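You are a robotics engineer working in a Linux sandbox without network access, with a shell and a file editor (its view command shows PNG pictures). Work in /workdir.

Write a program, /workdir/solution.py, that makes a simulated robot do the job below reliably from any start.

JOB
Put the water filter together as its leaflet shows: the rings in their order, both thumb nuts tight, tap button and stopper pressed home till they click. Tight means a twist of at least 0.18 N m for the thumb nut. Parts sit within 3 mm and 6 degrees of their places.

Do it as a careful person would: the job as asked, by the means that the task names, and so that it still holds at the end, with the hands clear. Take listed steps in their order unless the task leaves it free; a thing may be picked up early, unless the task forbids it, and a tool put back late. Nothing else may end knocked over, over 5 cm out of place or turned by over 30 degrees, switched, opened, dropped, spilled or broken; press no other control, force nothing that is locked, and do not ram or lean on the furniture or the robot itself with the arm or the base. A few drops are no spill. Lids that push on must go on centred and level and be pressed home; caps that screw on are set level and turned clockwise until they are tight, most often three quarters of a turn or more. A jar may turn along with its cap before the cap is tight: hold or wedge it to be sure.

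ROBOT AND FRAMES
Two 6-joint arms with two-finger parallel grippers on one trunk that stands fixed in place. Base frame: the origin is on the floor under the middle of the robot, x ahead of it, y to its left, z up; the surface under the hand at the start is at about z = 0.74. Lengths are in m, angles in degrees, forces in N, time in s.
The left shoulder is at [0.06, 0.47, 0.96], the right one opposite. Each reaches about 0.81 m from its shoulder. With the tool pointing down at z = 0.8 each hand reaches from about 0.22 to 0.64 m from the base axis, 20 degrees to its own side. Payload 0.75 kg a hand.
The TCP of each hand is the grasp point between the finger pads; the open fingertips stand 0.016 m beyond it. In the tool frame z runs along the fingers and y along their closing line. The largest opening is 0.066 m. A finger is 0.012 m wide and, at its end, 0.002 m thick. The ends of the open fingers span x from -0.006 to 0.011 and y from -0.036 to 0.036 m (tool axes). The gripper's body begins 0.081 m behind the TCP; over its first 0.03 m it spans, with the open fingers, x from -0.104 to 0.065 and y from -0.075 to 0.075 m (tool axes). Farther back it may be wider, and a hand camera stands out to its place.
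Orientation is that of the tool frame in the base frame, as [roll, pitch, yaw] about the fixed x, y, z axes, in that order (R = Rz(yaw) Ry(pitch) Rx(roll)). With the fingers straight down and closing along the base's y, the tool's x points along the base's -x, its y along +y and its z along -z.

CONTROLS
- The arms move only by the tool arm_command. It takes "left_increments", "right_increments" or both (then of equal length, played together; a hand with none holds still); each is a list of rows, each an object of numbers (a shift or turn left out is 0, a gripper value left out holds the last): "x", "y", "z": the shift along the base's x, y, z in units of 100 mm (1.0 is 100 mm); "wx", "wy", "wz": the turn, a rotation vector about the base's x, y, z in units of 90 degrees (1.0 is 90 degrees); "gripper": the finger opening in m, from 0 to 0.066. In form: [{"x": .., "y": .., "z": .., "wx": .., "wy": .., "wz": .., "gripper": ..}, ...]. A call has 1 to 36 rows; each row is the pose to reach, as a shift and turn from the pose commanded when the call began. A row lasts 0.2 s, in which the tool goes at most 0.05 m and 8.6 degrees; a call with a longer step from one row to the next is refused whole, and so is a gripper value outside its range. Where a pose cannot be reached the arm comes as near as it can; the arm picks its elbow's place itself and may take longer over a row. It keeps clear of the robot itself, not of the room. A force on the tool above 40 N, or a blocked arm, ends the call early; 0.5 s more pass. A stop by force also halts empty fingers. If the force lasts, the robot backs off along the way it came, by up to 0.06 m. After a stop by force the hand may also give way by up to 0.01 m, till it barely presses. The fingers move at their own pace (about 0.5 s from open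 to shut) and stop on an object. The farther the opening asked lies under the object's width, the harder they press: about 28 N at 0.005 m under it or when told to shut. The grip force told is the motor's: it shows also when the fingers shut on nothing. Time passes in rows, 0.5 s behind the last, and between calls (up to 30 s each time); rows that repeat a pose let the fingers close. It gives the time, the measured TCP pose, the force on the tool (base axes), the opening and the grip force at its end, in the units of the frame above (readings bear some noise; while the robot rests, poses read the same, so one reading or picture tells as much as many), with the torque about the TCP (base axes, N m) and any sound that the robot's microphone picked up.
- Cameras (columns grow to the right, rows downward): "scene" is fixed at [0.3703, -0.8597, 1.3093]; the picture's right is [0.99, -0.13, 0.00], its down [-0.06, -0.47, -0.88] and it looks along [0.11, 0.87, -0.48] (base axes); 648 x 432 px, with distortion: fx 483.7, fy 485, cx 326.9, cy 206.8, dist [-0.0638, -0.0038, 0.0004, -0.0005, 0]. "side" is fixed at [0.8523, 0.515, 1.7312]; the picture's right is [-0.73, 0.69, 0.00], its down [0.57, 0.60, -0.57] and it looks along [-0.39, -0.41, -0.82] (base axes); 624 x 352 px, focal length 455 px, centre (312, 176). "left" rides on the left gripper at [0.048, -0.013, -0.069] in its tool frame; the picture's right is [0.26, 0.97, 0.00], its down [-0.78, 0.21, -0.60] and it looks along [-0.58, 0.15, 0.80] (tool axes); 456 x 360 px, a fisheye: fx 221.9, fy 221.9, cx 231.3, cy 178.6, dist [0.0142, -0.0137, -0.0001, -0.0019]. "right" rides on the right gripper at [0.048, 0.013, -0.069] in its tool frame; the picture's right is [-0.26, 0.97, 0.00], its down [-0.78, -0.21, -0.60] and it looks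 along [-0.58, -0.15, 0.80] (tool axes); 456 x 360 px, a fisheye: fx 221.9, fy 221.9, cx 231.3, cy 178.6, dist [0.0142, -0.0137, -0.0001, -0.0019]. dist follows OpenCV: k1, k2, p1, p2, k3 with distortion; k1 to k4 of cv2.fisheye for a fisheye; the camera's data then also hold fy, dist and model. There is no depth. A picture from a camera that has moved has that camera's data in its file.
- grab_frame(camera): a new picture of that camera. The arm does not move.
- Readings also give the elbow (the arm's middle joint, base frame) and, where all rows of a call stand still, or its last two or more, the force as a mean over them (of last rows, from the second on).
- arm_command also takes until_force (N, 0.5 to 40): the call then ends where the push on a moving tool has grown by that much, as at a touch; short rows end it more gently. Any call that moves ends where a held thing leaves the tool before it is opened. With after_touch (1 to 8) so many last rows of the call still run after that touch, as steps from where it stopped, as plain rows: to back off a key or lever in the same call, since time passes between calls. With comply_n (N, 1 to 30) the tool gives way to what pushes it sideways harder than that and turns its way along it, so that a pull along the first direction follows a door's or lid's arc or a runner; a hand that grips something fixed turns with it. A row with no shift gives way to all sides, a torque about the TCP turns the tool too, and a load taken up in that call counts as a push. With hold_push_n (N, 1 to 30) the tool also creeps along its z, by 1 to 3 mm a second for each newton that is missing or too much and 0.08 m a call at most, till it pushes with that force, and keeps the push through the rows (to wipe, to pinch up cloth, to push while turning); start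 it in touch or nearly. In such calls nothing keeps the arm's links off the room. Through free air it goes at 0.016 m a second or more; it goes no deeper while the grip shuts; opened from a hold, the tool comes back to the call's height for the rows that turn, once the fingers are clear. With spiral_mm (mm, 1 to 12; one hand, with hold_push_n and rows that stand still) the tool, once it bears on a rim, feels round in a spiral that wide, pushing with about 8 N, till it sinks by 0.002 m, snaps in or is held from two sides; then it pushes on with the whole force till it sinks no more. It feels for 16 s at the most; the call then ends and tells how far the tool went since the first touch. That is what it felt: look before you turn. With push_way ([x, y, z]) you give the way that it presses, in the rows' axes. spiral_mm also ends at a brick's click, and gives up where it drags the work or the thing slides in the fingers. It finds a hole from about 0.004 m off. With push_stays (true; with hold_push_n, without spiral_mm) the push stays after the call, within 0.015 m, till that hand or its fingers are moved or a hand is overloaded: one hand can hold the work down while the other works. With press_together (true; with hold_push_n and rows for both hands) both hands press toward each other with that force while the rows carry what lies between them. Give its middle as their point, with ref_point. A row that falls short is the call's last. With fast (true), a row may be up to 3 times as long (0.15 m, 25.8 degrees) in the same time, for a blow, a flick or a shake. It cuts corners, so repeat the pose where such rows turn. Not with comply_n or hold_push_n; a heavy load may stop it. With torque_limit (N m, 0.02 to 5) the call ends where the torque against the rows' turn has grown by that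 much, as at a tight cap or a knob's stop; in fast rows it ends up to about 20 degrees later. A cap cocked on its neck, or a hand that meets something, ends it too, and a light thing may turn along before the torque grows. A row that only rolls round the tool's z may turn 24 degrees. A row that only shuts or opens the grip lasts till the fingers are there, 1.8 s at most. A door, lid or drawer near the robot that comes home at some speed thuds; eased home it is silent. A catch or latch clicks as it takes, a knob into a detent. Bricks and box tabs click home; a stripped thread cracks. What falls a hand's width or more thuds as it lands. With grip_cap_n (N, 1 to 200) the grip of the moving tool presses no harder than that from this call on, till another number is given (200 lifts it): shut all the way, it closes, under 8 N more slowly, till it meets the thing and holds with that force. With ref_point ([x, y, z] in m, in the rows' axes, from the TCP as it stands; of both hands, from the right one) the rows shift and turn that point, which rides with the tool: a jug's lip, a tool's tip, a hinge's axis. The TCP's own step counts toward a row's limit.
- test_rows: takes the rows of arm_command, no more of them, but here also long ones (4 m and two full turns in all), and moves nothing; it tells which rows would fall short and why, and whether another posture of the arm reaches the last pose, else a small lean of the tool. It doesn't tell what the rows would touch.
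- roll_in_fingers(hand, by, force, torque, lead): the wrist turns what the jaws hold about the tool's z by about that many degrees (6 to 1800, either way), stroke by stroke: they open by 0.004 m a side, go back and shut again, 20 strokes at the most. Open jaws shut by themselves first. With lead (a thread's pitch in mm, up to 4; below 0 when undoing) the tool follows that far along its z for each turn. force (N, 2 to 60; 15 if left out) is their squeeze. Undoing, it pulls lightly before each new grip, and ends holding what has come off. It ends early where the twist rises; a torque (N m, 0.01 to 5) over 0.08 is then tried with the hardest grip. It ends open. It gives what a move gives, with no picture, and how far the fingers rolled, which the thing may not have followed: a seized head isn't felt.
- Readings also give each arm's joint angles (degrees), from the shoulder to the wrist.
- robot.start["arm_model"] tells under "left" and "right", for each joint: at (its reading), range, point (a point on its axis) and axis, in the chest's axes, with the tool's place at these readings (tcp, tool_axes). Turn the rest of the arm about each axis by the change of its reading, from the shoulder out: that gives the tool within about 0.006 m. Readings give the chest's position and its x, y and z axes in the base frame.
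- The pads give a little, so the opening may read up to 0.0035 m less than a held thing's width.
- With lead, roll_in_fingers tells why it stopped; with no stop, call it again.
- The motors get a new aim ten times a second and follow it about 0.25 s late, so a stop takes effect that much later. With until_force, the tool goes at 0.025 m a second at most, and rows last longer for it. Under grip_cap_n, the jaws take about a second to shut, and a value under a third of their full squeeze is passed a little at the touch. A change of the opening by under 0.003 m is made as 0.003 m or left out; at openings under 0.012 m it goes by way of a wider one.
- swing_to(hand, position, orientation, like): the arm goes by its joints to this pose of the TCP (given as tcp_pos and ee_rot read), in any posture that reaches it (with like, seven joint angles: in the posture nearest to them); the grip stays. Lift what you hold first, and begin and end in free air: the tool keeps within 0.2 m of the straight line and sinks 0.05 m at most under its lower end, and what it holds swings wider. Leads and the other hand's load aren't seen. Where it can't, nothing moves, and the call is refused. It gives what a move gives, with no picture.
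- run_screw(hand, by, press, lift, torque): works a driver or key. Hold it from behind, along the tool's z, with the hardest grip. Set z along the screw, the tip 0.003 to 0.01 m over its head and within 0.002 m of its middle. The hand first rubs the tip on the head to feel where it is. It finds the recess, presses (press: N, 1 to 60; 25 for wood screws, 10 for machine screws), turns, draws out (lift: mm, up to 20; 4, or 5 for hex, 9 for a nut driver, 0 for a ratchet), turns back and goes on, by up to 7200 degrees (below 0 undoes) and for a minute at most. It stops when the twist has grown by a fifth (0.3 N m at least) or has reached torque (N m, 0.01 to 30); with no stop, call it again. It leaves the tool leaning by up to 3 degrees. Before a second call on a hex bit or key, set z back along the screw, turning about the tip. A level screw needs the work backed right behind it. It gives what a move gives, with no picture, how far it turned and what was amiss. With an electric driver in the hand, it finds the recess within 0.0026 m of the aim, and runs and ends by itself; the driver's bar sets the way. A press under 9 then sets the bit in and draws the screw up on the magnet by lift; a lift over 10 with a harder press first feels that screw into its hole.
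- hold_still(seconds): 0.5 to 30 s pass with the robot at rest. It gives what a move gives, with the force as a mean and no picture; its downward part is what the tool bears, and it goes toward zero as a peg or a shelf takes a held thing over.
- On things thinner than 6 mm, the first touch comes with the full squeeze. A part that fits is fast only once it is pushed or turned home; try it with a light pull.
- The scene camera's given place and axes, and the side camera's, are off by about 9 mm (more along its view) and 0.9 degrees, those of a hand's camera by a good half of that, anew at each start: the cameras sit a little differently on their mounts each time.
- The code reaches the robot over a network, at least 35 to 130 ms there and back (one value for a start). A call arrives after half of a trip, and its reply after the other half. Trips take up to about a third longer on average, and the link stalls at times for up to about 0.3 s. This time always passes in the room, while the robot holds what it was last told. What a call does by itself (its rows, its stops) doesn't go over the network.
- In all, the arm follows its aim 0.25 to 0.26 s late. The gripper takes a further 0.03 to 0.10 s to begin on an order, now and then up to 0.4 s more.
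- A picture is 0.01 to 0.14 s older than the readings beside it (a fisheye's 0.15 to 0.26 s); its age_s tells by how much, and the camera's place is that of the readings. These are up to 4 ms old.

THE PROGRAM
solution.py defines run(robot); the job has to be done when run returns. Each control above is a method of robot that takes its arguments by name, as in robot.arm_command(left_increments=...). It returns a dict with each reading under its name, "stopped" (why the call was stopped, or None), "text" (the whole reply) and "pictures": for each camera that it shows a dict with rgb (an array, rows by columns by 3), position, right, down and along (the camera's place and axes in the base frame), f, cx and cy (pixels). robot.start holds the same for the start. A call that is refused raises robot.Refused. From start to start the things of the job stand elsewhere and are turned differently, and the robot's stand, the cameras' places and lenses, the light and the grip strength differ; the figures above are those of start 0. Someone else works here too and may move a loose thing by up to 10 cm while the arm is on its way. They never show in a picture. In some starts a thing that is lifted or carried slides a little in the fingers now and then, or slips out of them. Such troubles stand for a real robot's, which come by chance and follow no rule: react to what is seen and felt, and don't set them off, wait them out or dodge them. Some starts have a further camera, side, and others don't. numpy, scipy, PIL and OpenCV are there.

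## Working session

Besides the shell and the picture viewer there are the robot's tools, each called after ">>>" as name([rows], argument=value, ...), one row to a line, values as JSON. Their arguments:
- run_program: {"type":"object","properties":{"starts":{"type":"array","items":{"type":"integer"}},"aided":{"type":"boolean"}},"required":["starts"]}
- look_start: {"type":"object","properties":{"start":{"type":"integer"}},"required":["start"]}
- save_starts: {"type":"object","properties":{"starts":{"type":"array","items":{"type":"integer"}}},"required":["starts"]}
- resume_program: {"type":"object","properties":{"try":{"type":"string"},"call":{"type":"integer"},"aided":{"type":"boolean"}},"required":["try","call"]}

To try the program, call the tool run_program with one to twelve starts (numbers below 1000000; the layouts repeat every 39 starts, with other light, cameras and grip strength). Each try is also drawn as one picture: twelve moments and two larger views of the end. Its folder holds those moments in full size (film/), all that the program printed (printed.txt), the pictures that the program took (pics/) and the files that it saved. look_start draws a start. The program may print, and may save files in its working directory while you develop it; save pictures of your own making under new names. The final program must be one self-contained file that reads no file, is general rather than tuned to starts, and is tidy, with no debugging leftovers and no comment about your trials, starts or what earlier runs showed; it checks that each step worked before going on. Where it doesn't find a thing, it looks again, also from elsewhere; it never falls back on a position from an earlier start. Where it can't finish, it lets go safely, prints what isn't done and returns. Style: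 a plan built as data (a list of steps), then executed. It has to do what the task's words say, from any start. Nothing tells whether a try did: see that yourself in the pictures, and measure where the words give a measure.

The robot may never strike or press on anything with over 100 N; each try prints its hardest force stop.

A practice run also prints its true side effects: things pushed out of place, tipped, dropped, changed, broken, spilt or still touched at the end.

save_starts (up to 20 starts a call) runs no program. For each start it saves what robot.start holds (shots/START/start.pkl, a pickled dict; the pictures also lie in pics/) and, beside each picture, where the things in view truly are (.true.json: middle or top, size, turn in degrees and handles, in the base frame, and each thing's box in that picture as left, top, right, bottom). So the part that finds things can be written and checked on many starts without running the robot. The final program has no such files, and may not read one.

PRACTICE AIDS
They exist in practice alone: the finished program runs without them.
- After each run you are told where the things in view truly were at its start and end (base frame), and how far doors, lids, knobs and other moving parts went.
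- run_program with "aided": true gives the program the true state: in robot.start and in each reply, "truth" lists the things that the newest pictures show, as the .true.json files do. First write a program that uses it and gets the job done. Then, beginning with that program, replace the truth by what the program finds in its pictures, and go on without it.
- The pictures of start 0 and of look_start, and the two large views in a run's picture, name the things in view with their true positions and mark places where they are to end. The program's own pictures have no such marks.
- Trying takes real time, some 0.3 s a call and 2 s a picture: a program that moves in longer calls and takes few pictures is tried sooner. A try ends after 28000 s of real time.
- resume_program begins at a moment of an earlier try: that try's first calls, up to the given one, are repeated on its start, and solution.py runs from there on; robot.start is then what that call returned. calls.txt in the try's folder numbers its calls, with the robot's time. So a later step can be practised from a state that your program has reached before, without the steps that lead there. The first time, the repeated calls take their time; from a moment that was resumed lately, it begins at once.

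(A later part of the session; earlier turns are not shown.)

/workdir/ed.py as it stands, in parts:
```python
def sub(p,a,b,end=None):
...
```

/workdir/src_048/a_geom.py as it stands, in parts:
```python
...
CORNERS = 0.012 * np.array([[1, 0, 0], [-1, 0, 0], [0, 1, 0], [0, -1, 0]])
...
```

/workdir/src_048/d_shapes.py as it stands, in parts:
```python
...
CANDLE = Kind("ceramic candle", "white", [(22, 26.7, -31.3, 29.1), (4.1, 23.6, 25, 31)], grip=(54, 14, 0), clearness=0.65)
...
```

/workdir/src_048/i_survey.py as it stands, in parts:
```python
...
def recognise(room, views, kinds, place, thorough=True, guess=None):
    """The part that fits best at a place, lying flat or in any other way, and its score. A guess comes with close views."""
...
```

```bash
cd /workdir; cat src/i_survey.py src/j_plan.py
```

```text
# ---------------------------------------------------------------- finding things

WORK_AREA = np.array([[0.16, -0.68], [0.78, 0.68]])
PART_HEIGHT = 0.759


def on_level(camera, rays, height):
    """Where rays (camera frame) meet a level plane, and how far away."""
    ways = np.einsum("...ij,...j->...i", camera[..., :3, :3], rays)
    distance = (camera[..., 2, 3] - height) / np.maximum(-ways[..., 2], 1e-3)
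    return camera[..., :2, 3] + distance[..., None] * ways[..., :2], distance


def colour_spots(view):
    """The colour and the ray of each patch that could be a small part."""
    camera, spots = view.camera(), []
    for number, colour in enumerate(TINTS):
        mask = (view.picture.likeness(colour) > 0.5).astype(np.uint8)
        for contour in cv2.findContours(mask, cv2.RETR_LIST, cv2.CHAIN_APPROX_NONE)[0]:
            if 20 < len(contour) < 200 and cv2.contourArea(contour, True) < -0.055 * len(contour) ** 2:
                rays = view.picture.rays(contour)
                ray = unit(rays.mean(0))
                place, distance = on_level(camera, ray, PART_HEIGHT)
                if (0.009 < norm(rays - ray, axis=1).mean() * distance < 0.034 and distance < 0.55
                        and np.all((place > WORK_AREA[0]) & (place < WORK_AREA[1])) and view.sees(rays, (), camera).all()):
                    spots.append((number, ray))
    return spots


def calibrate_roughly(views):
    """Finds the joint offsets at which the colour spots of different views fall together on the table."""
    arms = list({id(view.calibration): view.calibration for view in views}.values())
    spots = [(number, colour, ray) for number, view in enumerate(views) for colour, ray in colour_spots(view)]
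    number, colour, rays = (np.array(column) for column in zip(*spots))
    owner = np.array([arms.index(views[each].calibration) for each in number])
    angles = np.array([views[each].angles for each in number])
    first, second = np.nonzero((number[:, None] < number) & (colour[:, None] == colour))

    def scatter(offsets, width, pairs):
        places = np.zeros((len(rays), 2))
        for index, (arm, offset) in enumerate(zip(arms, offsets.reshape(-1, 6))):
            own = owner == index
            places[own] = on_level(arm.tool(angles[own] + offset * arm.spread[:6]) @ arm.mount(), rays[own], PART_HEIGHT)[0]
        gaps = ((places[first[pairs]] - places[second[pairs]]) ** 2).sum(1)
        return 0.25 * offsets @ offsets - np.exp(-0.5 * gaps / width ** 2).sum()

    offsets = np.zeros((len(arms), 6))
    for index in range(len(arms)):
        pairs = (owner[first] == index) & (owner[second] == index)
        trials = np.tile(offsets, (7 ** 3, 1, 1))
        trials[:, index, 3:] = 0.8 * (np.indices((7, 7, 7)).reshape(3, -1).T - 3)
        offsets = min(trials, key=lambda trial: scatter(trial.ravel(), 0.015, pairs))
    for width in (0.012, 0.006):
        offsets = minimize(scatter, offsets.ravel(), (width, slice(None)), tol=0.05).x
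    for arm, offset in zip(arms, offsets.reshape(-1, 6)):
        arm.errors[:6] += offset * arm.spread[:6]


class Overhead:
    """Many views laid over each other on level planes, as maps of the work area."""

    CELL = 0.002

    def __init__(self, views, others=()):
        self.views, self.masks = views, []
        self.cells = np.stack(np.meshgrid(*(np.arange(*span, self.CELL) for span in WORK_AREA.T), indexing="ij"), -1)
        for view in views:
            camera, picture = view.camera(), view.picture
            pixels = np.stack(np.meshgrid(np.arange(1.5, picture.width, 4), np.arange(1.5, picture.height, 4)), -1)
            rays = picture.rays(pixels)
            clear = view.sees(rays * on_level(camera, rays, PART_HEIGHT)[1][:, None].clip(0, 1), others, camera)
            self.masks.append(cv2.erode(clear.reshape(pixels.shape[:2]).astype(np.float32), None))

    def mean(self, height, measure):
        """The mean over the views of measure(picture, pixels) at a height, and how well each cell is seen."""
        points = np.dstack([self.cells, np.full(self.cells.shape[:2], height)]).astype(np.float32)
        total = weights = 0.0
        for view, mask in zip(self.views, self.masks):
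            camera = view.camera()
            local = (points - camera[:3, 3].astype(np.float32)) @ camera[:3, :3].astype(np.float32)
            pixels = view.picture.project(local)
            sharpness = (0.33 * max(camera[2, 3] - height, 0) / (local ** 2).sum(-1)) ** 2
            weight = view.picture.sample((pixels - 1.5) / 4, mask) * sharpness.clip(0, 2) * (sharpness > 0.04)
            total, weights = total + weight * measure(view.picture, pixels), weights + weight
        return total / (weights + 0.15), weights

    def at(self, layer, points):
        return map_coordinates(layer, np.moveaxis((points[..., :2] - WORK_AREA[0]) / self.CELL, -1, 0), order=1)

    def band(self, inner, outer):
        """A ring-shaped filter that sums to 1, and the direction of each of its cells as a complex number."""
        reach = int(outer / self.CELL) + 2
        offsets = self.CELL * np.arange(-reach, reach + 1)
        offsets = offsets[:, None] + 1j * offsets
        ring = (np.minimum(abs(offsets) - inner, outer - abs(offsets)) / self.CELL + 0.5).clip(0, 1)
        return ring / ring.sum(), np.exp(1j * np.angle(offsets))

    def edges(self, height):
        """Strength of the edges, with twice their direction as the phase."""
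        def measure(picture, pixels):
            down, right = np.gradient(picture.sample(pixels), axis=(0, 1))
            tensor = ((down + 1j * right) ** 2).mean(-1)
            return tensor / (abs(tensor) + 6.0 ** 2)
        return self.mean(height, measure)[0]

    def circles(self, edges, radius, slack):
        """For each cell, how well the edges follow a circle round it."""
        ring, direction = self.band(radius - slack, radius + slack)
        return fftconvolve(edges, ring / direction ** 2, "same").real

    def patches(self, colour, height, radius):
        """For each cell, how much of a colour there is in a disc round it, wide areas of that colour left out."""
        likeness = self.mean(height, lambda picture, pixels: picture.sample(pixels, picture.likeness(colour)))[0]
        likeness = cv2.morphologyEx(likeness, cv2.MORPH_TOPHAT, (self.band(-1, 0.036)[0] > 0).astype(np.uint8))
        return fftconvolve(likeness, self.band(-1, 0.8 * radius)[0], "same")

    def peaks(self, score, least, apart=0.025):
        """The places of the score's peaks, the highest first."""
        top = (score == cv2.dilate(score, np.ones((2 * int(apart / self.CELL / 1.4) + 1,) * 2))) & (score > least)
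        return self.cells[top][np.argsort(-score[top])]


def find_board(overhead):
    """The board's pose: the rectangle of its size that stands out brightest from the table."""
    shade = overhead.mean(BOARD, lambda picture, pixels: np.log(picture.sample(pixels)[..., 1:].sum(-1) + 40))[0]
    slopes = np.dstack(np.gradient(shade)).reshape(-1, 2).clip(-0.1, 0.1)
    fits = []
    for heading in np.radians(np.arange(-20, 20.1, 0.25)):
        axes = turn(heading * UP)[:, :2].T
        middle, score = np.array([0, 0, (BOARD + TABLE) / 2]), 0.0
        for axis, half in zip(axes, BOARD_SIZE):
            along = overhead.cells.reshape(-1, 2) @ axis[:2] / overhead.CELL + 500
            rise = np.convolve(np.bincount(along.round().astype(int), slopes @ axis[:2], 1000), [1, 2, 1], "same")
            span = round(2 * half / overhead.CELL)
            both = np.sqrt(rise[:-span].clip(0) * -rise[span:].clip(max=0))
            middle, score = middle + axis * ((both.argmax() - 500) * overhead.CELL + half), score + both.max()
        fits.append((score, pose(middle, turn(heading * UP))))
    return max(fits, key=lambda fit: fit[0])[1]


def find_backdrop(room, views):
    """The wide pale areas behind the board, such as the leaflet, as a tree of places."""
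    overhead = Overhead(views, [thing for thing in room.things if thing.kind.radius > 0.025])
    pale = overhead.mean(TABLE + 0.004, lambda picture, pixels: picture.sample(pixels, picture.likeness("white")))[0] > 0.3
    pale &= room.beyond_board(np.dstack([overhead.cells, pale]))[..., :2].max(-1) > 0.01
    for thing in room.things:
        pale &= norm(overhead.cells - thing.place[:2], axis=-1) > thing.kind.radius * (1 + 0.5 * (thing.kind is TANK))
    pale = cv2.morphologyEx(pale.astype(np.uint8), cv2.MORPH_OPEN, np.ones((14, 14))) > 0
    return cKDTree(np.vstack([overhead.cells[pale & (overhead.cells[..., 0] > BACK_OF_TABLE)], WORK_AREA[1]]))


def best_views(views, point, others, count):
    """The views that show a point from nearest by."""
    rated = []
    for view in views:
        local = carry(inverse(view.camera()), point + CORNERS)
        rated.append(view.sees(local, others, view.camera()).mean() ** 2 / norm(local[0]))
    return [views[index] for index in np.argsort(rated)[::-1][:count] if rated[index] > 0]


def find_base(views, overhead):
    """The base by its top rim, set so that its rods fall on dark spots and its tap on the side that shows one."""
    place = overhead.peaks(overhead.circles(overhead.edges(BOARD + 0.135), 0.087, 0.003), 0)[0]
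    poses = np.array([spun(heading) for heading in np.radians(np.arange(180))])
    poses = np.vstack([shifted(poses, [*place + 0.001 * (np.array(step) - 8), BOARD]) for step in np.ndindex(17, 17)])
    dark = sum(overhead.mean(BOARD + height, lambda picture, pixels: 255 - picture.sample(pixels)[..., 2])[0]
               for height in (0.15, 0.18, 0.21))
    dark = cv2.morphologyEx(dark, cv2.MORPH_TOPHAT, np.ones((9, 9)))
    best = poses[overhead.at(dark, carry(poses, RODS.tubes[:, [4, 5, 2]])).prod(1).argmax()]
    bases = [Thing(BASE, best @ spun(heading), STANDING) for heading in (0, math.pi)]
    for base in bases:
        adjust(views, [base], (2, 2))
    return max(bases, key=lambda base: agreement(views, Thing(TAP, base.pose), [base]))


def turned_over(thing):
    return replace(thing, pose=nudged(thing.pose, [0, 0, 0, math.pi, 0, 0]))


def recognise(room, views, kinds, place, thorough=True, guess=None):
    """The part that fits best at a place, lying flat or in any other way, and its score. A guess comes with close views."""
    views = views if guess else best_views(views, np.r_[place[:2], PART_HEIGHT], room.things, 6)
    others = [other for other in room.things if norm(other.place[:2] - place[:2]) < other.kind.extent + 0.15]
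    inset = -room.beyond_board(np.r_[place[:2], BOARD])[:2].max()

    def fitted(thing, reaches):
        return refit(views, thing, others, reaches) - room.misfit(thing), thing

    def best(trials):
        rough = sorted((fitted(thing, (10, 6, 3) if guess else (5, 3)) for thing in trials), key=lambda fit: -fit[0])
        return max((fitted(thing, (3, 2, 2)) for _, thing in rough[:4]), key=lambda fit: fit[0])

    def named(score, thing):
        return score, replace(thing, kind=ring_kind(views, thing, others)) if thing.kind in RINGS and score > 0.4 else thing

    flat = best([Thing(kind, lying(kind, place, axis, room.level_at(place)), FLAT if thorough or inset > 0.008 else LOOSE)
                 for kind in kinds for axis in (UP, -UP)[:2 - kind.two_faced]])
    if not thorough or flat[0] > 0.68 and not -0.03 < inset < 0.004 and not guess:
        return named(*flat)
    other = best([Thing(kind, lying(kind, place, slanted(tilt, heading), room.level_at(place, 0.01)), LOOSE)
                  for kind in ([flat[1].kind] if flat[0] > 0.68 else kinds) for tilt in (25, 52, 90, 130, 160)[:5 - 2 * kind.two_faced]
                  for heading in HEADINGS[::1 + (tilt > 135)]] + [replace(guess, spread=LOOSE) for guess in [guess] if guess])
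    other = max(other, fitted(turned_over(other[1]), (5, 3, 2, 2)), key=lambda fit: fit[0])
    score, thing = other if other[0] > flat[0] + 0.03 and 5 < tilt_of(other[1].pose) < 175 or other[0] > flat[0] + 0.15 else flat
    return named(score, turned_over(thing) if thing.kind.two_faced and thing.axis[2] < 0 else thing)


def find_large(room, views):
    """Adds the base, the tank and the lid to the room, where they are not known yet."""
    overhead = Overhead(views, [thing for thing in room.things if thing.kind is BASE])
    if room.lacks(BASE):
        room.things.append(find_base(views, overhead))
    for kind, rim in ((TANK, TANK.top), (LID, -0.005)):
        if room.lacks(kind):
            score = overhead.circles(overhead.edges(BOARD - 0.002 + rim - kind.bottom), kind.radius - 0.001, 0.004)
            for place in [place for place in overhead.peaks(score, 0.15) if room.gap_at(place) > 0.03][:1]:
                thing = Thing(kind, lying(kind, place, UP, BOARD - 0.002), LOOSE)
                if refit(views, thing, room.things) > 0.35:
                    room.things.append(thing)


def likely_places(room, views):
    """Places where unknown small parts may lie, the likeliest first, each with the colour seen there."""
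    overhead = Overhead(views, [thing for thing in room.things if thing.kind in (BASE, LID)])
    low, high = overhead.edges(BOARD + 0.015), overhead.edges(BOARD + 0.059)
    patches = np.array([overhead.patches(colour, PART_HEIGHT, 0.016) for colour in TINTS])
    coloured = patches.max(0) + 0.7 * (overhead.circles(low, 0.02, 0.002) + overhead.circles(low, 0.0055, 0.0015))
    white = overhead.patches("white", BOARD + 0.027, 0.026) + maximum_filter(
        overhead.circles(high, 0.0266, 0.002) + overhead.circles(high, 0.004, 0.002), 3)
    return ([(place, TINTS[np.argmax([overhead.at(layer, place[None]) for layer in patches])]) for place in overhead.peaks(coloured, 0.3)]
            + [(place, "white") for place in overhead.peaks(white, 0.4)])


def find_small(room, views, thorough=True):
    """Adds the small parts that the views show and that are not known yet. Gives the places that stay in doubt."""
    doubtful, doubts = [], Counter()
    for place, colour in likely_places(room, views):
        kinds = [kind for kind in KINDS if kind.colour == colour and room.lacks(kind)]
        if thorough and not kinds and colour != "white":
            kinds = [kind for kind in RINGS if room.lacks(kind)][:1]
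        if kinds and place[0] > FRONT_OF_TABLE and room.gap_at(place) > 0.004 and doubts[colour] < 4:
            score, thing = recognise(room, views, kinds, place, thorough)
            if score > (0.5 if thorough else 0.4) and room.lacks(thing.kind):
                room.things.append(thing)
            elif room.beyond_board(thing.place).max() < 0.15:
                doubtful.append((score, thing))
                doubts[colour] += 1
    return [thing for _, thing in sorted(doubtful, key=lambda fit: -fit[0]) if room.lacks(thing.kind)]


def take_stock(room, views):
    """Calibrates the arms on the views of a survey, and finds the board and the things."""
    calibrations = [arm.calibration for arm in room.arms]
    calibrate_roughly(views)
    for thorough in (False, True):
        room.things, room.board = [], find_board(Overhead(views))
        find_large(room, views)
        doubtful = find_small(room, views, thorough)
        marks = [thing for thing in room.things if thorough or thing.kind not in (BASE, CANDLE)]
        adjust(views, marks, (2, 2, 2) if thorough else (4, 3, 3, 2, 2), room.things, True, calibrations)
    room.backdrop = find_backdrop(room, views)
    return doubtful


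def hidden_places(room, views):
    """The places on and round the board that the views show worst."""
    overhead = Overhead(views, room.around())
    seen = overhead.mean(PART_HEIGHT, lambda picture, pixels: 1)[1]
    cells = np.dstack([overhead.cells, seen])
    open_ground = np.all(room.beyond_board(cells)[..., :2] < 0.07, axis=-1) & (cells[..., 0] > FRONT_OF_TABLE)
    for thing in room.around():
        open_ground &= norm(overhead.cells - thing.place[:2], axis=-1) > thing.kind.radius + 0.012
    return overhead.peaks(fftconvolve(open_ground / (1 + seen), overhead.band(-1, 0.03)[0], "same"), 0.15, 0.12)


# ---------------------------------------------------------------- the plan


@dataclass(frozen=True)
class Step:
    """What to do with a part, and where its middle then lies on its support (mm).

    A fitted part drops so many mm to its place and slides the last of these, starting at most so many degrees askew.
    A pressed part may get so many N."""
    action: str
    kind: Kind
    place: tuple
    drop: float = 0.0
    slide: float = 0.0
    askew: float = 2.5
    force: float = 0.0
    support: Kind = BASE

    @property
    def slot(self):
        return self.kind, self.place[1]

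    def __str__(self):
        return f"{self.action} a {self.kind.name}" if self.kind.count > 1 else f"{self.action} the {self.kind.name}"


def on_both_rods(action, kind, height, *details):
    return [Step(action, kind, (0, y, height), *details) for y in (39, -39)]


PLAN = [
    Step("fit", BUTTON, (116.1, 0, 71.5), 46, 12.5),
    Step("press", BUTTON, (116.1, 0, 70), force=16),
    *on_both_rods("fit", SEAT, 137.9, 119, 86),
    *on_both_rods("fit", MINERAL, 151.4, 110, 77),
    *on_both_rods("fit", CARBON, 169.4, 92, 59),
    *on_both_rods("fit", SAND, 187.4, 74, 41),
    *on_both_rods("fit", CANDLE, 173.4, 95, 54, 0.9),
    *on_both_rods("fit", NUT, 219, 41, 8),
    *on_both_rods("tighten", NUT, 212),
    Step("fit", TANK, (0, 0, 185.9), 110, 9.5),
    Step("fit", LID, (0, 0, 61.6), 42, 9, support=TANK),
    Step("fit", STOPPER, (0, 0, 21), 43, 10, support=LID),
    Step("press", STOPPER, (0, 0, 19), force=40, support=LID),
]
```

```bash
cd /workdir; cat src/k_looking.py
```

```text
# ---------------------------------------------------------------- looking around

REST = np.radians([5, -28, 112, 0, 95, 5])
TOUR = np.radians([[25, -21, 116, -11, 84, 126], [22, -17, 114, -24, 102, -4], [14, 9, 85, -24, 81, -122],
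                   [-6, 36, 47, -29, 92, -122], [-28, 21, 72, -27, 68, -79], [-68, 25, 60, 20, 77, -129],
                   [-56, 13, 74, -2, 97, -47], [-48, -3, 102, 14, 104, 25], [-68, 0, 98, 35, 91, 83],
                   [-36, 37, 43, 37, 100, 92], [-33, -25, 123, 34, 68, 74], [4, 20, 68, 8, 100, 25]])
MIRROR = {"left": np.ones(6), "right": np.array([-1, 1, 1, -1, 1, -1])}


class Looker:
    """Moves the arms through free air, one at a time, and keeps what is known of the room up to date."""

    def __init__(self, robot):
        self.arms = [Arm(robot, name) for name in HANDS]
        self.room = Room(self.arms)
        self.built, self.last_seen = {}, []

    @property
    def base(self):
        return self.built[BASE, 0]

    def loose(self, kind=None):
        return [thing for thing in self.room.around() if thing not in self.built.values() and kind in (None, thing.kind)]

    def parked(self, arm):
        return abs(arm.angles - REST * MIRROR[arm.name]).max() < rad(5)

    def park(self, arm):
        if not self.parked(arm):
            arm.follow(self.room.route(arm, REST * MIRROR[arm.name], arm.opening))

    def travel(self, arm, posture, opening=None):
        if comfort(posture) < -LEEWAY:
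            raise Trouble(f"the {arm.name} arm cannot reach that far")
        self.park(self.arms[arm is self.arms[0]])
        arm.follow(self.room.route(arm, posture, max(arm.opening, opening or 0)), opening)

    def rise(self, arm, least=0.02, way=UP):
        """Draws the hand straight back, at least so far and till it is in the clear."""
        heights = np.arange(0.005, 0.16, 0.005)
        postures = arm.calibration.angles(shifted(np.tile(arm.tool, (len(heights), 1, 1)), heights[:, None] * way))
        clear = (self.room.clearance(arm, postures, arm.opening, arm.held, leeway=arm.leeway) > 0.012) & (heights >= least)
        count = min(np.append(clear, True).argmax() + 1, np.append(comfort(postures) < -0.7 * arm.leeway, True).argmax())
        if count:
            arm.follow(postures[:count][::-2][::-1])

    def tour(self):
        """Views of the whole table, from both hands."""
        views = []
        for arm in (arm for arm in self.arms if not arm.held):
            postures = TOUR * MIRROR[arm.name]
            for posture in postures[self.room.clearance(arm, postures, WIDE_OPEN) > 0.015] if self.room.things else postures:
                self.travel(arm, posture, WIDE_OPEN)
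                views.append(arm.look())
        return views

    def look_at(self, point, distance, count=2, arms=None):
        """Views of a point from different sides."""
        views = []
        for _ in range(count):
            choices = [(*viewpoint(self.room, arm, point, distance, views), arm) for arm in arms or self.arms if not arm.held]
            _, posture, arm = min(choices, key=lambda choice: choice[0])
            if posture is not None:
                self.travel(arm, posture, WIDE_OPEN)
                views.append(arm.look())
        return views

    def survey(self):
        """Calibrates the arms and finds the things."""
        views, calibrations = self.tour(), [arm.calibration for arm in self.arms]
        for arm in calibrations:
            own = [view for view in views if view.calibration is arm]
            mount = mount_from_fingers([view.picture for view in own], arm.read_mount, own[-1].opening)
            arm.expected[12:] = arm.errors[12:] = difference(arm.read_mount, mount)
        doubtful = take_stock(self.room, views)
        self.built[BASE, 0] = self.room.things[0]
        for arm in self.arms:
            views += self.look_at(carry(self.base.pose, [0.03, 0, 0.15]), 0.1, 4, [arm])
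        adjust(views, self.room.things, (4, 3, 2, 2), cameras=True, calibrations=calibrations)
        if agreement(views, self.base, self.room.things) < 0.3:
            raise Trouble("the filter's base was not found")
        self.settle_doubts(doubtful)
        self.search(KINDS, views)

    def forget(self, thing):
        if thing in self.room.things:
            self.room.things.remove(thing)
            self.last_seen.append(thing.place)

    def forget_gone(self, views, things):
        """Forgets those of the things that near views show to be gone."""
        for thing in things:
            near = [view for view in best_views(views, thing.place, self.room.around(thing), 3)
                    if norm(view.camera()[:3, 3] - thing.place) < 0.33]
            if len(near) > 1 and agreement(near, thing, self.room.things) < 0.15:
                self.forget(thing)

    def find_lost(self):
        if self.last_seen:
            self.search(KINDS)

    def inspect(self, thing):
        """Looks at a part from near by. Gives it as it truly lies, or None if it is not there."""
        views = self.look_at(thing.place + thing.kind.top * UP, 0.035 + thing.kind.radius)
        known = thing in self.room.things
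        self.forget_gone(views, [other for other in self.loose() if known and other is not thing])
        self.room.things = [other for other in self.room.things if other is not thing]
        if thing.kind.colour:
            kinds = [kind for kind in KINDS if kind.colour == thing.kind.colour and self.room.lacks(kind)]
            score, found = recognise(self.room, views, kinds, thing.place, guess=thing)
        else:
            found = replace(thing, spread=LOOSE)
            score = refit(views, found, self.room.things)
        if score < (0.35 if known and norm(found.place - thing.place) < 0.0025 else 0.5):
            self.last_seen.append(thing.place)
            return None
        found.doubted = False
        self.room.things.append(found)
        return found

    def settle_doubts(self, guesses):
        for guess in guesses:
            if self.room.lacks(guess.kind) and self.room.gap_at(guess.place) > 0.004 and not self.inspect(guess):
                self.last_seen.pop()

    def search(self, kinds, views=()):
        """Looks for lacking things of these kinds: round where they were last, where the view was poor, and all over."""
        views, places, self.last_seen = list(views), self.last_seen, []
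        for look in ("near", "hidden", "all", "hidden"):
            if not any(self.room.lacks(kind) for kind in kinds):
                break
            if look == "near":
                new = [view for place in places for view in self.look_at(np.r_[place[:2], PART_HEIGHT], 0.17, 3)]
            elif look == "all":
                views, new = [], self.tour()
            else:
                new = [view for place in (hidden_places(self.room, views)[:4] if views else ())
                       for view in self.look_at(np.r_[place, PART_HEIGHT], 0.14)]
            if new:
                views += new
                self.forget_gone(views, self.loose())
                find_large(self.room, views)
                self.settle_doubts(find_small(self.room, views))

    def search_on_things(self, kind):
        """Looks for a small part that may have fallen on the base's plate, on the lid or into the tank."""
        for large in self.room.around():
            if large.kind in DECKS and kind.colour and self.room.lacks(kind):
                level = self.room.level_at(large.place)
                overhead = Overhead(self.look_at(np.r_[large.place[:2], max(level, large.place[2]) + 0.04], 0.14, 3))
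                places = overhead.peaks(overhead.patches(kind.colour, level - kind.bottom, 0.016), 0.2)
                for place in places[norm(places - large.place[:2], axis=1) < large.kind.radius][:3]:
                    if self.room.lacks(kind):
                        self.inspect(Thing(kind, lying(kind, place, UP, level)))

    def assembly(self, spread):
        """The base and what is built on it, as one thing."""
        places = carry(inverse(self.base.pose), [part.place for part in self.built.values()])
        tubes = [part.kind.tubes + [0, 0, z, z, x, y] for part, (x, y, z) in zip(self.built.values(), places)]
        return Thing(Kind("filter", None, 1e3 * np.vstack(tubes)), self.base.pose, spread)

    def apart_from_base(self):
        return [thing for thing in self.room.things if thing not in self.built.values()]

    def base_stands(self, view):
        """Whether a view shows the base where it is thought to be."""
        seen = self.assembly(STANDING * [0.1, 0.1, 1, 1, 1, 0.2])
        return (refit([view], seen, self.apart_from_base(), (5, 3, 2, 2)) > 0.3
                and norm(carry(seen.pose - self.base.pose, RODS.tubes[:, [4, 5, 3]]), axis=1).max() < 0.002)

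    def shift_base(self, new):
        change = new @ inverse(self.base.pose)
        for thing in self.built.values():
            thing.pose = change @ thing.pose

    def measure_base(self, views, guesses):
        """Moves the base to where the views show it, starting from guessed poses. Tells whether they do show it."""
        assembly = self.assembly(STANDING)
        trials = [replace(assembly, pose=guess) for guess in guesses]
        scores = [refit(views, trial, self.apart_from_base()) for trial in trials]
        if max(scores) > 0.33:
            self.shift_base(trials[np.argmax(scores)].pose)
        return max(scores) > 0.33

    def find_base_again(self):
        """Makes sure where the base stands, in case it has been moved."""
        def look_closely():
            views = self.look_at(carry(self.base.pose, [0.03, 0, 0.19]), 0.12, 5)
            return self.measure_base(views, [self.base.pose @ spun(angle) for angle in (0, 0.1, -0.1)])

        if self.built and not look_closely():
            views = self.tour()
            found = find_base(views, Overhead(views)).pose
            if not (self.measure_base(views, [found, pose(found[:3, 3], self.base.pose[:3, :3])]) and look_closely()):
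                raise Trouble("the filter's base is not where it was")
```

```bash
cd /workdir; sed -n 1,230p src/l_handling.py
```

```text
# ---------------------------------------------------------------- handling the parts

FINGERTIP = np.array([0.0075, 0.0, 0.016])
TAP_HANDLE = Kind("tap", None, [(0, 11, -12, 11)], grip=(22, 2, 0))
# How a part may have moved in the fingers: what is free, how unlikely that is, and the turn to begin the fit from.
WAYS_IN_HAND = [(GRIPPED, 0.0, (0, 0, 0)), *((PIVOTED, 0.05, (0, angle, 0)) for angle in (0, -0.25, 0.25, -0.5, 0.5)),
                *((TWISTED, 0.15, (angle, 0, 0)) for angle in (0, -0.07, 0.07))]
FEELING_OFFSETS = [np.zeros(3)] * 3 + [0.0018 * slanted(90, rad(heading)) for heading in (0, 180, 120, 300, 240, 60)]


def set_on(tool, held, goal):
    """The tool's pose, turned as little as can be, in which a held part lies as the goal does."""
    part = tool @ held.pose
    return pose(goal[:3, 3], turn_onto(part[:3, 2], goal[:3, 2]) @ part[:3, :3]) @ inverse(held.pose)


def gripped(held, kind):
    """A part's pose in the tool frame once the pads have squared and centred it, with its y along their closing line."""
    R = turn_onto(UP, held[:3, 2] * [1, kind is TANK or abs(held[1, 2]) > 0.07, 1])
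    R = R @ turn(math.atan2(-R[1, 0], R[1, 1]) * UP)
    x, y, z = held[:3, 3]
    return pose([x, R[1] @ [0, math.copysign(kind.grip_radius, y), -kind.grip_height], z], R)


class Assembler(Looker):
    """Carries out the steps of the plan."""

    def clicked(self):
        """Whether a click was heard since the last part was picked up."""
        return any(arm.clicked for arm in self.arms)

    # ---- picking up and putting down

    def confirm(self, arm, thing):
        """Looks whether a part still lies where it did. Tells by how much it is seen beside that."""
        view, seen = arm.look(), replace(thing, spread=UPRIGHT)
        score = refit([view], seen, self.room.around(thing))
        shift, ray = seen.place - thing.place, unit(seen.place - view.camera()[:3, 3])
        shift -= 0.7 * ray * (shift @ ray)
        if score < 0.3 or norm(shift) > 0.005:
            raise Trouble(f"the {thing.kind.name} is no longer where it was")
        return shift

    def pick(self, thing, move):
        arm, kind, back = move.arm, thing.kind, way_back(move.tool)
        self.travel(arm, arm.calibration.angles(shifted(move.tool, HEADROOM * back)), gap_for(kind))
        if arm.close_in(shifted(move.tool, self.confirm(arm, thing) * [1, 1, 0.5]), PINCH, -back) > 0.005:
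            raise Trouble(f"something is in the way to the {kind.name}")
        arm.set_grip(0)
        if not arm.holds(kind) or arm.opening > 1.3 * kind.width:
            raise Trouble(f"the fingers missed the {kind.name}")
        for each in self.arms:
            each.clicked = False
        thing.pose, thing.holder, arm.held = gripped(inverse(arm.tool) @ thing.pose, kind), arm.calibration, thing
        self.rise(arm, HEADROOM, back)
        self.see_in_hand(arm, arm.look())

    def see_in_hand(self, arm, view):
        """Finds how the held part lies in the fingers: turned as before, unless the view clearly shows otherwise."""
        thing, down = arm.held, -arm.tool[2, :3] * [1, 0, 1]
        if thing.kind is SEAT:
            thing.stretch = 1.0, np.clip((arm.opening + 0.001) / SEAT.width, 0.9, 1.0), 1.0
        squared = gripped(thing.pose, thing.kind)
        fits, others = [], self.room.around() if thing.kind is TANK else ()
        for (spread, doubt, vector), slide in product(WAYS_IN_HAND, (0, 0.005)):
            guess = turned_about(squared, PINCH, squared[:3, :3] @ vector)
            trial = replace(thing, pose=shifted(guess, slide * down), spread=spread)
            score = refit([view], trial, others, (12 if thing.kind is TANK else 8, 8, 5, 3, 2))
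            change = 0.4 * angle_between(trial.axis, thing.axis) + 8 * norm(trial.place - thing.place)
            fits.append((score - doubt * (thing.kind is not TANK) - change, score, trial.pose))
        _, score, thing.pose = max(fits, key=lambda fit: fit[0])
        if score < (0.2 if thing.kind is TANK else 0.3) or not arm.holds(thing.kind):
            raise Trouble(f"the {thing.kind.name} does not lie well in the fingers")

    def hover(self, arm, stop):
        """Carries the held part over a stop. Gives the tool's pose at that stop."""
        tools = stop.pose @ SPINS @ inverse(arm.held.pose)
        costs = rate_tools(self.room, arm, tools, arm.held.kind, stop, spare=-0.002)
        if not np.isfinite(costs).any():
            raise Trouble(f"the {arm.held.kind.name} cannot be put down as it lies in the fingers")
        self.travel(arm, arm.calibration.angles(shifted(tools[costs.argmin()], stop.headroom * UP)))
        return tools[costs.argmin()]

    def release(self, arm):
        thing = arm.held
        thing.pose, thing.holder, thing.stretch, arm.held = arm.tool @ thing.pose, None, Thing.stretch, None
        return thing

    def let_go(self, arm, narrow=False):
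        thing = self.release(arm)
        arm.relax()
        arm.set_grip(max(gap_for(thing.kind, narrow), arm.opening + 0.008))
        self.rise(arm, HEADROOM, UP if narrow else way_back(arm.tool))
        return thing

    def set_down(self, arm, stop):
        tool = self.hover(arm, stop)
        arm.go_straight(shifted(tool, 0.01 * UP), 0.008)
        arm.lower(tool[2, 3] - 0.02)
        return self.let_go(arm)

    # ---- making room

    def fetch(self, thing, keep_free=()):
        """Takes a part to a free place, first moving what keeps the hand from it. Tells whether it could be reached."""
        for limit in (5.0, 5.5, np.inf):
            others = [*self.room.around(thing), *keep_free]
            places = free_places(self.room, thing.kind, others)
            move = plan_fetch(self.room, thing, places, others)
            if move and move.cost < limit:
                self.pick(thing, move)
                self.set_down(move.arm, move.stop)
                if thing.kind in DECKS:
                    self.inspected(thing)
                return True
            if places and limit < np.inf and not keep_free:
                blocker = find_blocker(self.room, thing)
                if blocker in self.loose():
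                    self.fetch(self.inspected(blocker), [Thing(BASE, shifted(thing.pose, -0.02 * UP))])
                elif self.room_to_draw():
                    self.draw_base()
        return False

    def inspected(self, thing):
        count, found = len(self.room.things), self.inspect(thing)
        if found is None or len(self.room.things) < count:
            raise Trouble(f"the {thing.kind.name} or a thing next to it is no longer where it was")
        return found

    def drawn_base(self):
        """The base as it would stand after a move by its tap, more or less along that and towards the robot."""
        along = self.base.pose[:3, 0] * (-1 if self.base.pose[0, 0] > 0.5 else 1)
        return Thing(BASE, shifted(self.base.pose, 0.05 * unit(along - [0.6, 0, 0])))

    def room_to_draw(self):
        return len(self.built) == 1 and self.room.beyond_board(self.drawn_base().place)[:2].max() < -0.07

    def draw_base(self):
        """Draws the base nearer by its tap, after clearing the way."""
        ghost, tap = self.drawn_base(), pose([*TAP.tubes[0, 4:], 0.051])
        for thing in self.loose():
            gaps = norm(np.array([ghost.place, (ghost.pose @ tap)[:3, 3]])[:, :2] - thing.place[:2], axis=1) - thing.kind.radius
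            in_the_way = gaps[0] < BASE.radius + 0.012 or gaps[1] < 0.06 * (thing.kind.top > 0.02)
            if in_the_way and not self.fetch(self.inspected(thing), [ghost]):
                raise Trouble(f"the {thing.kind.name} is in the base's way")
        grasps, grasp_costs = square_grasps(TAP_HANDLE)
        rated = [rate_grasps(self.room, grasps, TAP_HANDLE, Stop(base.pose @ tap, [base, *self.loose()], final=True)) for base in (self.base, ghost)]
        costs = rated[0][1] + rated[1][1] + grasp_costs
        if not np.isfinite(costs).any():
            raise Trouble("the tap is out of reach")
        best = np.unravel_index(costs.argmin(), costs.shape)
        arm, tool, shift = self.arms[best[0]], rated[0][0][best], ghost.place - self.base.place
        self.travel(arm, arm.calibration.angles(shifted(tool, HEADROOM * UP)), gap_for(TAP_HANDLE, True))
        if not self.base_stands(arm.look()) or arm.close_in(tool, PINCH) > 0.005:
            raise Trouble("the base is not where it was")
        arm.set_grip(0)
        arm.go_straight(shifted(tool, shift), 0.004, push=5 * unit(shift), checks=0)
        arm.relax()
        handle = carry(arm.tool, PINCH)
        heading = spun(math.atan2(*(handle - self.base.place)[1::-1]))
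        self.shift_base(shifted(heading, np.r_[handle[:2] - carry(heading, tap[:3, 3])[:2], BOARD]))
        arm.set_grip(gap_for(TAP_HANDLE))
        self.rise(arm, HEADROOM)
        self.find_base_again()

    def base_in_reach(self):
        """Whether the hands can fit every part where the base stands, and turn the nuts in long strokes."""
        things = [self.base]
        for step, ghost in self.finished_filter().items():
            if (not within_reach(self.room, step.kind, self.goal(step, things, ghost))
                    or step.kind is NUT and len(plan_stroke(self.room, ghost, things)[1]) * STROKE_STEP < 90):
                return False
            things.append(ghost)
        return True

    def draw_base_near(self):
        while self.room_to_draw() and not self.base_in_reach():
            self.draw_base()

    def fetch_early(self):
        """Fetches the parts that the hand could not get at when their turn comes."""
        for kind in KINDS[1:]:
            for thing in self.loose(kind):
                earlier = [ghost for ghost in self.finished_filter().values() if KINDS.index(ghost.kind) < KINDS.index(kind)]
                if thing in self.room.things and not within_reach(self.room, kind, Stop(thing.pose, self.room.around(thing) + earlier)):
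                    self.fetch(self.inspected(thing))

    def finished_filter(self):
        """For each step that fits a part, that part as it will stand."""
        ghosts, supports = {}, {BASE: self.base}
        for step in PLAN:
            if step.action == "fit":
                ghosts[step] = supports[step.kind] = Thing(step.kind, supports[step.support].pose @ pose(1e-3 * np.array(step.place)))
        return ghosts

    # ---- the steps

    def goal(self, step, things, ghost=None):
        place = ghost.place if ghost else carry(self.built[step.support, 0].pose, 1e-3 * np.array(step.place))
        return Stop(pose(place), things, 1e-3 * step.drop, True)

    def choose(self, step):
        """The part for a step: one that lies at its place already, else the one farthest to that side."""
        place = self.goal(step, []).pose[:3, 3]
        self.search([step.kind])
        if self.room.lacks(step.kind):
            self.search_on_things(step.kind)
        if self.room.lacks(step.kind):
            self.inspect(Thing(step.kind, pose(place)))
        if not self.loose(step.kind):
            raise Trouble(f"no {step.kind.name} was found")
        return max(self.loose(step.kind), key=lambda thing: (
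            not thing.doubted, norm(thing.place[:2] - place[:2]) < 0.03, thing.place[1] * (place - self.base.place)[1]))

    def bring(self, step):
        """Gets a part for the step into a hand, in a grasp that serves at its place, unless it lies there already."""
        part = None
        for _ in range(6):
            part = self.inspect(part if part in self.loose(step.kind) else self.choose(step))
            self.find_lost()
            if part not in self.loose(step.kind):
                continue
            goal = self.goal(step, self.room.around(part))
            if norm(part.place - goal.pose[:3, 3]) < 0.0025:
                return part
            move = plan_move(self.room, part, goal)
            if move is None:
                part.doubted = not self.fetch(part)
                if part.doubted:
                    raise Trouble(f"the {step.kind.name} is out of reach")
```

```bash
cd /workdir; sed -n 231,450p src/l_handling.py
```

```text
                continue
            self.pick(part, move)
            if move.stop.final:
                return part
            self.set_down(move.arm, move.stop)
        raise Trouble(f"the {step.kind.name} could not be gripped as its place asks")

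    def line_up(self, arm, step, offset):
        """Brings the held part just over where it will first touch. Gives the tool's height with the part home."""
        part, goal = arm.held, shifted(self.goal(step, []).pose, offset)
        tool = self.hover(arm, self.goal(step, self.room.around()))
        for count in range(7):
            better, foot = set_on(tool, part, goal), carry(part.pose, part.kind.bottom * UP)
            if norm(difference(tool, better)[3:]) > rad(6):
                tool = self.hover(arm, self.goal(step, self.room.around()))
                better = set_on(tool, part, goal)
            arm.close_in(shifted(better, (1e-3 * step.slide + 0.003) * UP), foot)
            self.see_in_hand(arm, arm.look())
            seen = arm.tool @ part.pose
            aside = norm((carry(seen, part.kind.bottom * UP) - goal[:3, 3])[:2])
            if aside < (5e-4 + 0.006 * part.kind.radius) * (1 + 0.15 * count) and tilt_of(seen) < step.askew + 0.3 * count:
                return arm.tool[2, 3] - (seen - goal)[2, 3]
        raise Trouble(f"the {step.kind.name} could not be lined up")

    def slide_on(self, arm, step):
        """Lowers the held part into its place and lets go. Where it catches, it is lifted and tried again, then a little aside."""
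        measured = False
        for count, offset in enumerate(FEELING_OFFSETS):
            self.hover(arm, self.goal(step, self.room.around()))
            view = arm.look()
            self.see_in_hand(arm, view)
            if not measured and (count == 2 or not self.base_stands(view)):
                self.find_base_again()
                measured = True
            if arm.lower(self.line_up(arm, step, offset)) < min(0.012, 4.3e-4 * step.slide):
                return self.let_go(arm, narrow=True)
            arm.relax()
            self.rise(arm)
        raise Trouble(f"the {step.kind.name} does not go on")

    def fit(self, step):
        part, views = self.bring(step), []
        for arm in self.arms:
            if arm.held:
                self.slide_on(arm, step)
                views.append(arm.look())
        self.check(step, part, views)
        self.built[step.slot] = part

    def check(self, step, part, views):
        """Makes sure that a part sits in its place, and notes how exactly."""
        for again in (part.kind.radius > 0.05 or not views, True):
            part.pose, part.spread = self.goal(step, []).pose, NEARLY
            if again:
                views = views + self.look_at(part.place + part.kind.top * UP, 0.04 + part.kind.radius)
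            score = refit(views, part, self.room.things, (6, 4, 3, 2, 2))
            miss = part.place - self.goal(step, []).pose[:3, 3]
            if score > 0.35 and norm(miss) < 0.0028 and tilt_of(part.pose) < 5:
                part.pose = pose(part.place * [1, 1, 0] + (part.place - miss) * UP)
                return
        raise Trouble(f"the {part.kind.name} does not sit in its place")

    def press(self, step):
        """Presses a part home, unless it has clicked home already."""
        part = self.built[step.slot]
        if not self.clicked():
            self.push_on(part, step.force)
        if not self.clicked():
            raise Trouble(f"the {step.kind.name} did not click")
        part.pose = shifted(part.pose, UP * (self.goal(step, []).pose[2, 3] - part.place[2]))

    def push_on(self, part, most):
        """Pushes on a part with the shut fingertips, harder and harder till it clicks."""
        turns = [grasp_pose(part.kind, lean)[:3, :3] for lean in range(6, 66, 6)]
        touches = np.array([pose((part.kind.top + 0.008) * UP - R @ FINGERTIP, R) for R in turns])
        tools, costs = rate_grasps(self.room, touches, part.kind, Stop(part.pose, self.room.around(part), final=True))
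        best = np.unravel_index((costs + 0.1 * np.arange(len(turns))).argmin(), costs.shape)
        if not np.isfinite(costs[best]):
            raise Trouble(f"the {part.kind.name} is out of reach")
        arm = self.arms[best[0]]
        self.travel(arm, arm.calibration.angles(shifted(tools[best], 0.035 * UP)), WIDE_OPEN)
        tool = shifted(tools[best], self.confirm(arm, part))
        arm.set_grip(0)
        arm.close_in(tool, FINGERTIP)
        arm.lower(arm.tool[2, 3] - 0.016)
        touching = arm.angles[None]
        for force in np.arange(4, most + 1, 4):
            if not self.clicked():
                arm.follow(touching, push=-force * UP, checks=0)
        arm.relax()
        self.rise(arm, HEADROOM)

    def see_nut(self, arm, nut):
        """Finds where a nut stands on its rod."""
        view = arm.look()
        trials = [replace(nut, pose=shifted(nut.pose, rise * UP), spread=UPRIGHT) for rise in (0, -0.004, 0.004)]
        scores = [refit([view], trial, (), (8, 5, 3, 2)) for trial in trials]
        if max(scores) < 0.45:
            raise Trouble("the thumb nut is not where it was")
        nut.pose = pose(trials[np.argmax(scores)].place)

    def stroke(self, arm, nut, count):
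        """Grips a nut and turns it about its axis, pressing the base down. Tells after how many steps the twist stopped it."""
        arm.set_grip(0)
        if abs(arm.opening - NUT.width) > 0.005:
            raise Trouble("the fingers missed the thumb nut")
        self.see_nut(arm, nut)
        tools = np.array([turned_about(arm.tool, nut.place, -rad(STROKE_STEP) * index * UP) for index in range(1, count + 1)])
        postures = arm.calibration.angles(tools)
        count = np.append(comfort(postures) < -LEEWAY / 2, True).argmax()
        if count < 5:
            raise Trouble("the thumb nut is out of reach")
        try:
            arm.follow(postures[:count], push=-12 * UP, checks=0, torque_limit=0.25)
            arm.relax()
            stalled = False
        except Stopped:
            count, stalled = norm(postures[:count] - arm.angles, axis=1).argmin(), "torque" in arm.reply["stopped"]
        arm.set_grip(gap_for(NUT, True))
        return count, stalled

    def tighten(self, step):
        """Turns a nut clockwise, stroke by stroke, till the twist stops a stroke and then another at its very start."""
        nut, home = self.built[step.slot], self.goal(step, []).pose[:3, 3]
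        planned = np.r_[home[:2], nut.place[2]]
        nut.pose = pose(planned)
        arm, tools = plan_stroke(self.room, nut, self.room.around(nut))
        if arm is None:
            raise Trouble("there is no room to turn the thumb nut")
        at = middle = len(tools) // 2
        self.travel(arm, arm.calibration.angles(shifted(tools[at], NUT_HEADROOM * UP)), gap_for(NUT, True))
        if arm.close_in(shifted(tools[at], self.confirm(arm, nut) * [1, 1, 0]), PINCH) > 0.005:
            raise Trouble("something is in the way to the thumb nut")
        stalls = strokes = 0
        while stalls < 2:
            if strokes * len(tools) * STROKE_STEP > 12 * 360 or norm(nut.place - home) > 0.02:
                raise Trouble("the thumb nut does not turn tight")
            arm.follow(arm.calibration.angles(shifted(tools[:at + 1:2][::-1], nut.place - planned)))
            at, stalled = self.stroke(arm, nut, len(tools) - 1)
            stalls, strokes = stalled * (stalls + 1 if at < 10 else 1), strokes + 1
        arm.follow(arm.calibration.angles(shifted(tools[min(at, middle):middle + 1], nut.place - planned)))
        self.rise(arm, HEADROOM)
        view = arm.look()
        if norm((nut.place - planned)[:2]) > 0.0015:
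            self.find_base_again()
        self.check(step, nut, [view])

    def recover(self):
        """Gets the hands clear after trouble, and puts down what they still hold."""
        for arm in self.arms:
            if arm.held or not self.parked(arm):
                arm.relax()
                if arm.held and not arm.holds(arm.held.kind):
                    self.forget(self.release(arm))
                if not arm.held:
                    arm.set_grip(arm.opening + 0.012)
                self.rise(arm, 0.02)
            if arm.held:
                self.put_aside(arm)

    def put_aside(self, arm):
        kind, others = arm.held.kind, self.room.around()
        axes = UP, (arm.tool @ arm.held.pose)[:3, 2], *(slanted(90, heading) for heading in HEADINGS), -UP
        for above, axis, place in product((0.003, 0.015), axes, free_places(self.room, kind, others)):
            stop = Stop(lying(kind, place, axis, BOARD + above), others)
            if np.isfinite(rate_tools(self.room, arm, stop.pose @ SPINS @ inverse(arm.held.pose), kind, stop)).any():
                return self.set_down(arm, stop)
        raise Trouble(f"there is no place to put the {kind.name} down")


# ---------------------------------------------------------------- the job

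ATTEMPTS = 8
# A fit or a plan that breaks down numerically counts as a failed attempt, too.
MISHAPS = (Trouble, ArithmeticError, LookupError, ValueError)


def insist(robot, worker, action, *arguments):
    """Does something, and after trouble recovers and tries again. Gives the last trouble, or None once it has worked."""
    trouble, worker.room.balked = None, []
    for attempt in range(ATTEMPTS):
        worker.room.whim = np.random.default_rng(attempt).normal(0, 2, 6) * (attempt > 1)
        try:
            if trouble:
                worker.recover()
                worker.find_base_again()
                worker.find_lost()
            action(*arguments)
            return None
        except (*MISHAPS, robot.Refused) as error:
            trouble = error
            worker.room.balked += [arm.angles for arm in worker.arms if not worker.parked(arm)]
    return trouble


def run(robot):
    worker = Assembler(robot)
    to_do = list(PLAN)
    trouble = insist(robot, worker, worker.survey)
    if not trouble:
        for preparation in (worker.draw_base_near, worker.fetch_early):
            insist(robot, worker, preparation)
    while to_do and not trouble:
        trouble = insist(robot, worker, getattr(worker, to_do[0].action), to_do[0])
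        if not trouble:
            to_do.pop(0)
    try:
        worker.recover()
        for arm in worker.arms:
            worker.park(arm)
    except (*MISHAPS, robot.Refused) as error:
        print(f"The hands are not clear: {error}.")
    if to_do:
        print(f"Stopped, because {trouble}. Not done: {', '.join(map(str, to_do))}.")
    else:
        print("The filter is put together.")
```

```bash
cd /workdir; cat t13.py; cat ed.py; cat mk.sh; cat dry_a.out
```

```text
from dev import *
import types
R=Run(sys.argv[1]); S=[s for s in R.snaps if s['name']=='inspect' and s['thing'][0][0]=='ceramic candle']
for s in S:
    R.snaps_=R.snaps; T=R.set(s['call']); room=Room([types.SimpleNamespace(calibration=c) for c in R.cals.values()]); room.board=R.board
    g=Thing(CANDLE,s['thing'][0][1]); room.things=[t for t in T if norm(t.place-g.place)>1e-6]; V=[R.view(i) for i in R.grabs(s['call'])[:2]]
    t0=time.time(); a=recognise(room,V,[CANDLE],g.place,guess=g); o=f"{s['call']} {g.place[:2].round(3)*1e3} {a[0]:.2f} {(a[1].place*1e3).round()} t{tilt_of(a[1].pose):.0f} {time.time()-t0:.0f}s"
    if a[0]<0.5:
        r=[recognise(room,V,[CANDLE],g.place+0.016*slanted(90,h),guess=g) for h in HEADINGS[::2]]; b=max(r,key=lambda x:x[0])
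        o+=f" | {[round(float(x[0]),2) for x in r]} {(b[1].place*1e3).round()} t{tilt_of(b[1].pose):.0f}"
    print(o,flush=True)
def sub(p,a,b,end=None):
    p='/workdir/src/'+[f for f in __import__('os').listdir('/workdir/src') if f[0]==p][0] if len(p)==1 else p
    s=open(p).read()
    if end is not None:
        assert s.count(a)==1,(p,a,s.count(a)); i=s.index(a); j=s.index(end,i+1) if end else len(s); s=s[:i]+b+s[j:]
    else:
        assert s.count(a)==1,(p,a,s.count(a)); s=s.replace(a,b)
    open(p,'w').write(s)
#!/bin/bash
cd /workdir; cat src/*.py exp/log.py "$@" > solution.py; python -m py_compile solution.py
0 L31 base[ 0.55 -0.02]-88 OK D Sfill Stap  Scera st96 st128 Suppe 75s
2 L31 base[ 0.55 -0.02]-177 OK st112 st100 41s
```

```bash
cd /workdir; cat > e1.py <<'EOF'
from ed import sub
sub('k', '''            score, found = recognise(self.room, views, kinds, thing.place, guess=thing)
''', '''            score, found = recognise(self.room, views, kinds, thing.place, guess=thing)
            # A candle that lies on its side is white on white, and its fit needs a near start.
            for corner in 1.3 * CORNERS if thing.kind is CANDLE and score < 0.5 else ():
                fit = recognise(self.room, views, kinds, thing.place + corner, guess=thing)
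                if fit[0] > max(score, 0.63):
                    score, found = fit
''')
sub('h', '''for the longest clockwise turn that can be given to a nut, leaning little if it can be."""''',
 '''for the longest clockwise turn that a nut can be given, leaning little; no arm if none."""''')
EOF
python e1.py; cat src/*.py > /tmp/tidy.py; python -m pyflakes /tmp/tidy.py 2>&1 | head; awk '{ if (length($0)>130) c++ } END {print c}' /tmp/tidy.py; awk '{ if (length($0)>120) c++ } END {print c}' /tmp/tidy.py; python - <<'EOF'
import ast,re,collections
s=open('/tmp/tidy.py').read(); t=ast.parse(s)
names=collections.Counter(re.findall(r'[A-Za-z_]\w*',s))
for n in ast.walk(t):
    if isinstance(n,(ast.FunctionDef,ast.ClassDef)) and names[n.name]<2: print('unused def',n.name)
    if isinstance(n,ast.Name) and isinstance(n.ctx,ast.Store) and names[n.id]<2: print('unused name',n.id,n.lineno)
    if isinstance(n,ast.alias) and names[(n.asname or n.name)]<2: print('unused import',n.name)
    if isinstance(n,ast.Attribute) and isinstance(n.ctx,ast.Store) and names[n.attr]<2: print('unused attr',n.attr)
for f in ast.walk(t):
    if isinstance(f,ast.FunctionDef):
        loads={n.id for n in ast.walk(f) if isinstance(n,ast.Name) and isinstance(n.ctx,ast.Load)}
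        for a in f.args.args:
            if a.arg not in loads and a.arg!='self': print('unused arg',f.name,a.arg)
        for n in ast.walk(f):
            if isinstance(n,ast.Name) and isinstance(n.ctx,ast.Store) and n.id not in loads and n.id!='_': print('unused local',f.name,n.id)
EOF
```

```text
python3.13: No module named pyflakes
14
57
unused def __str__
```

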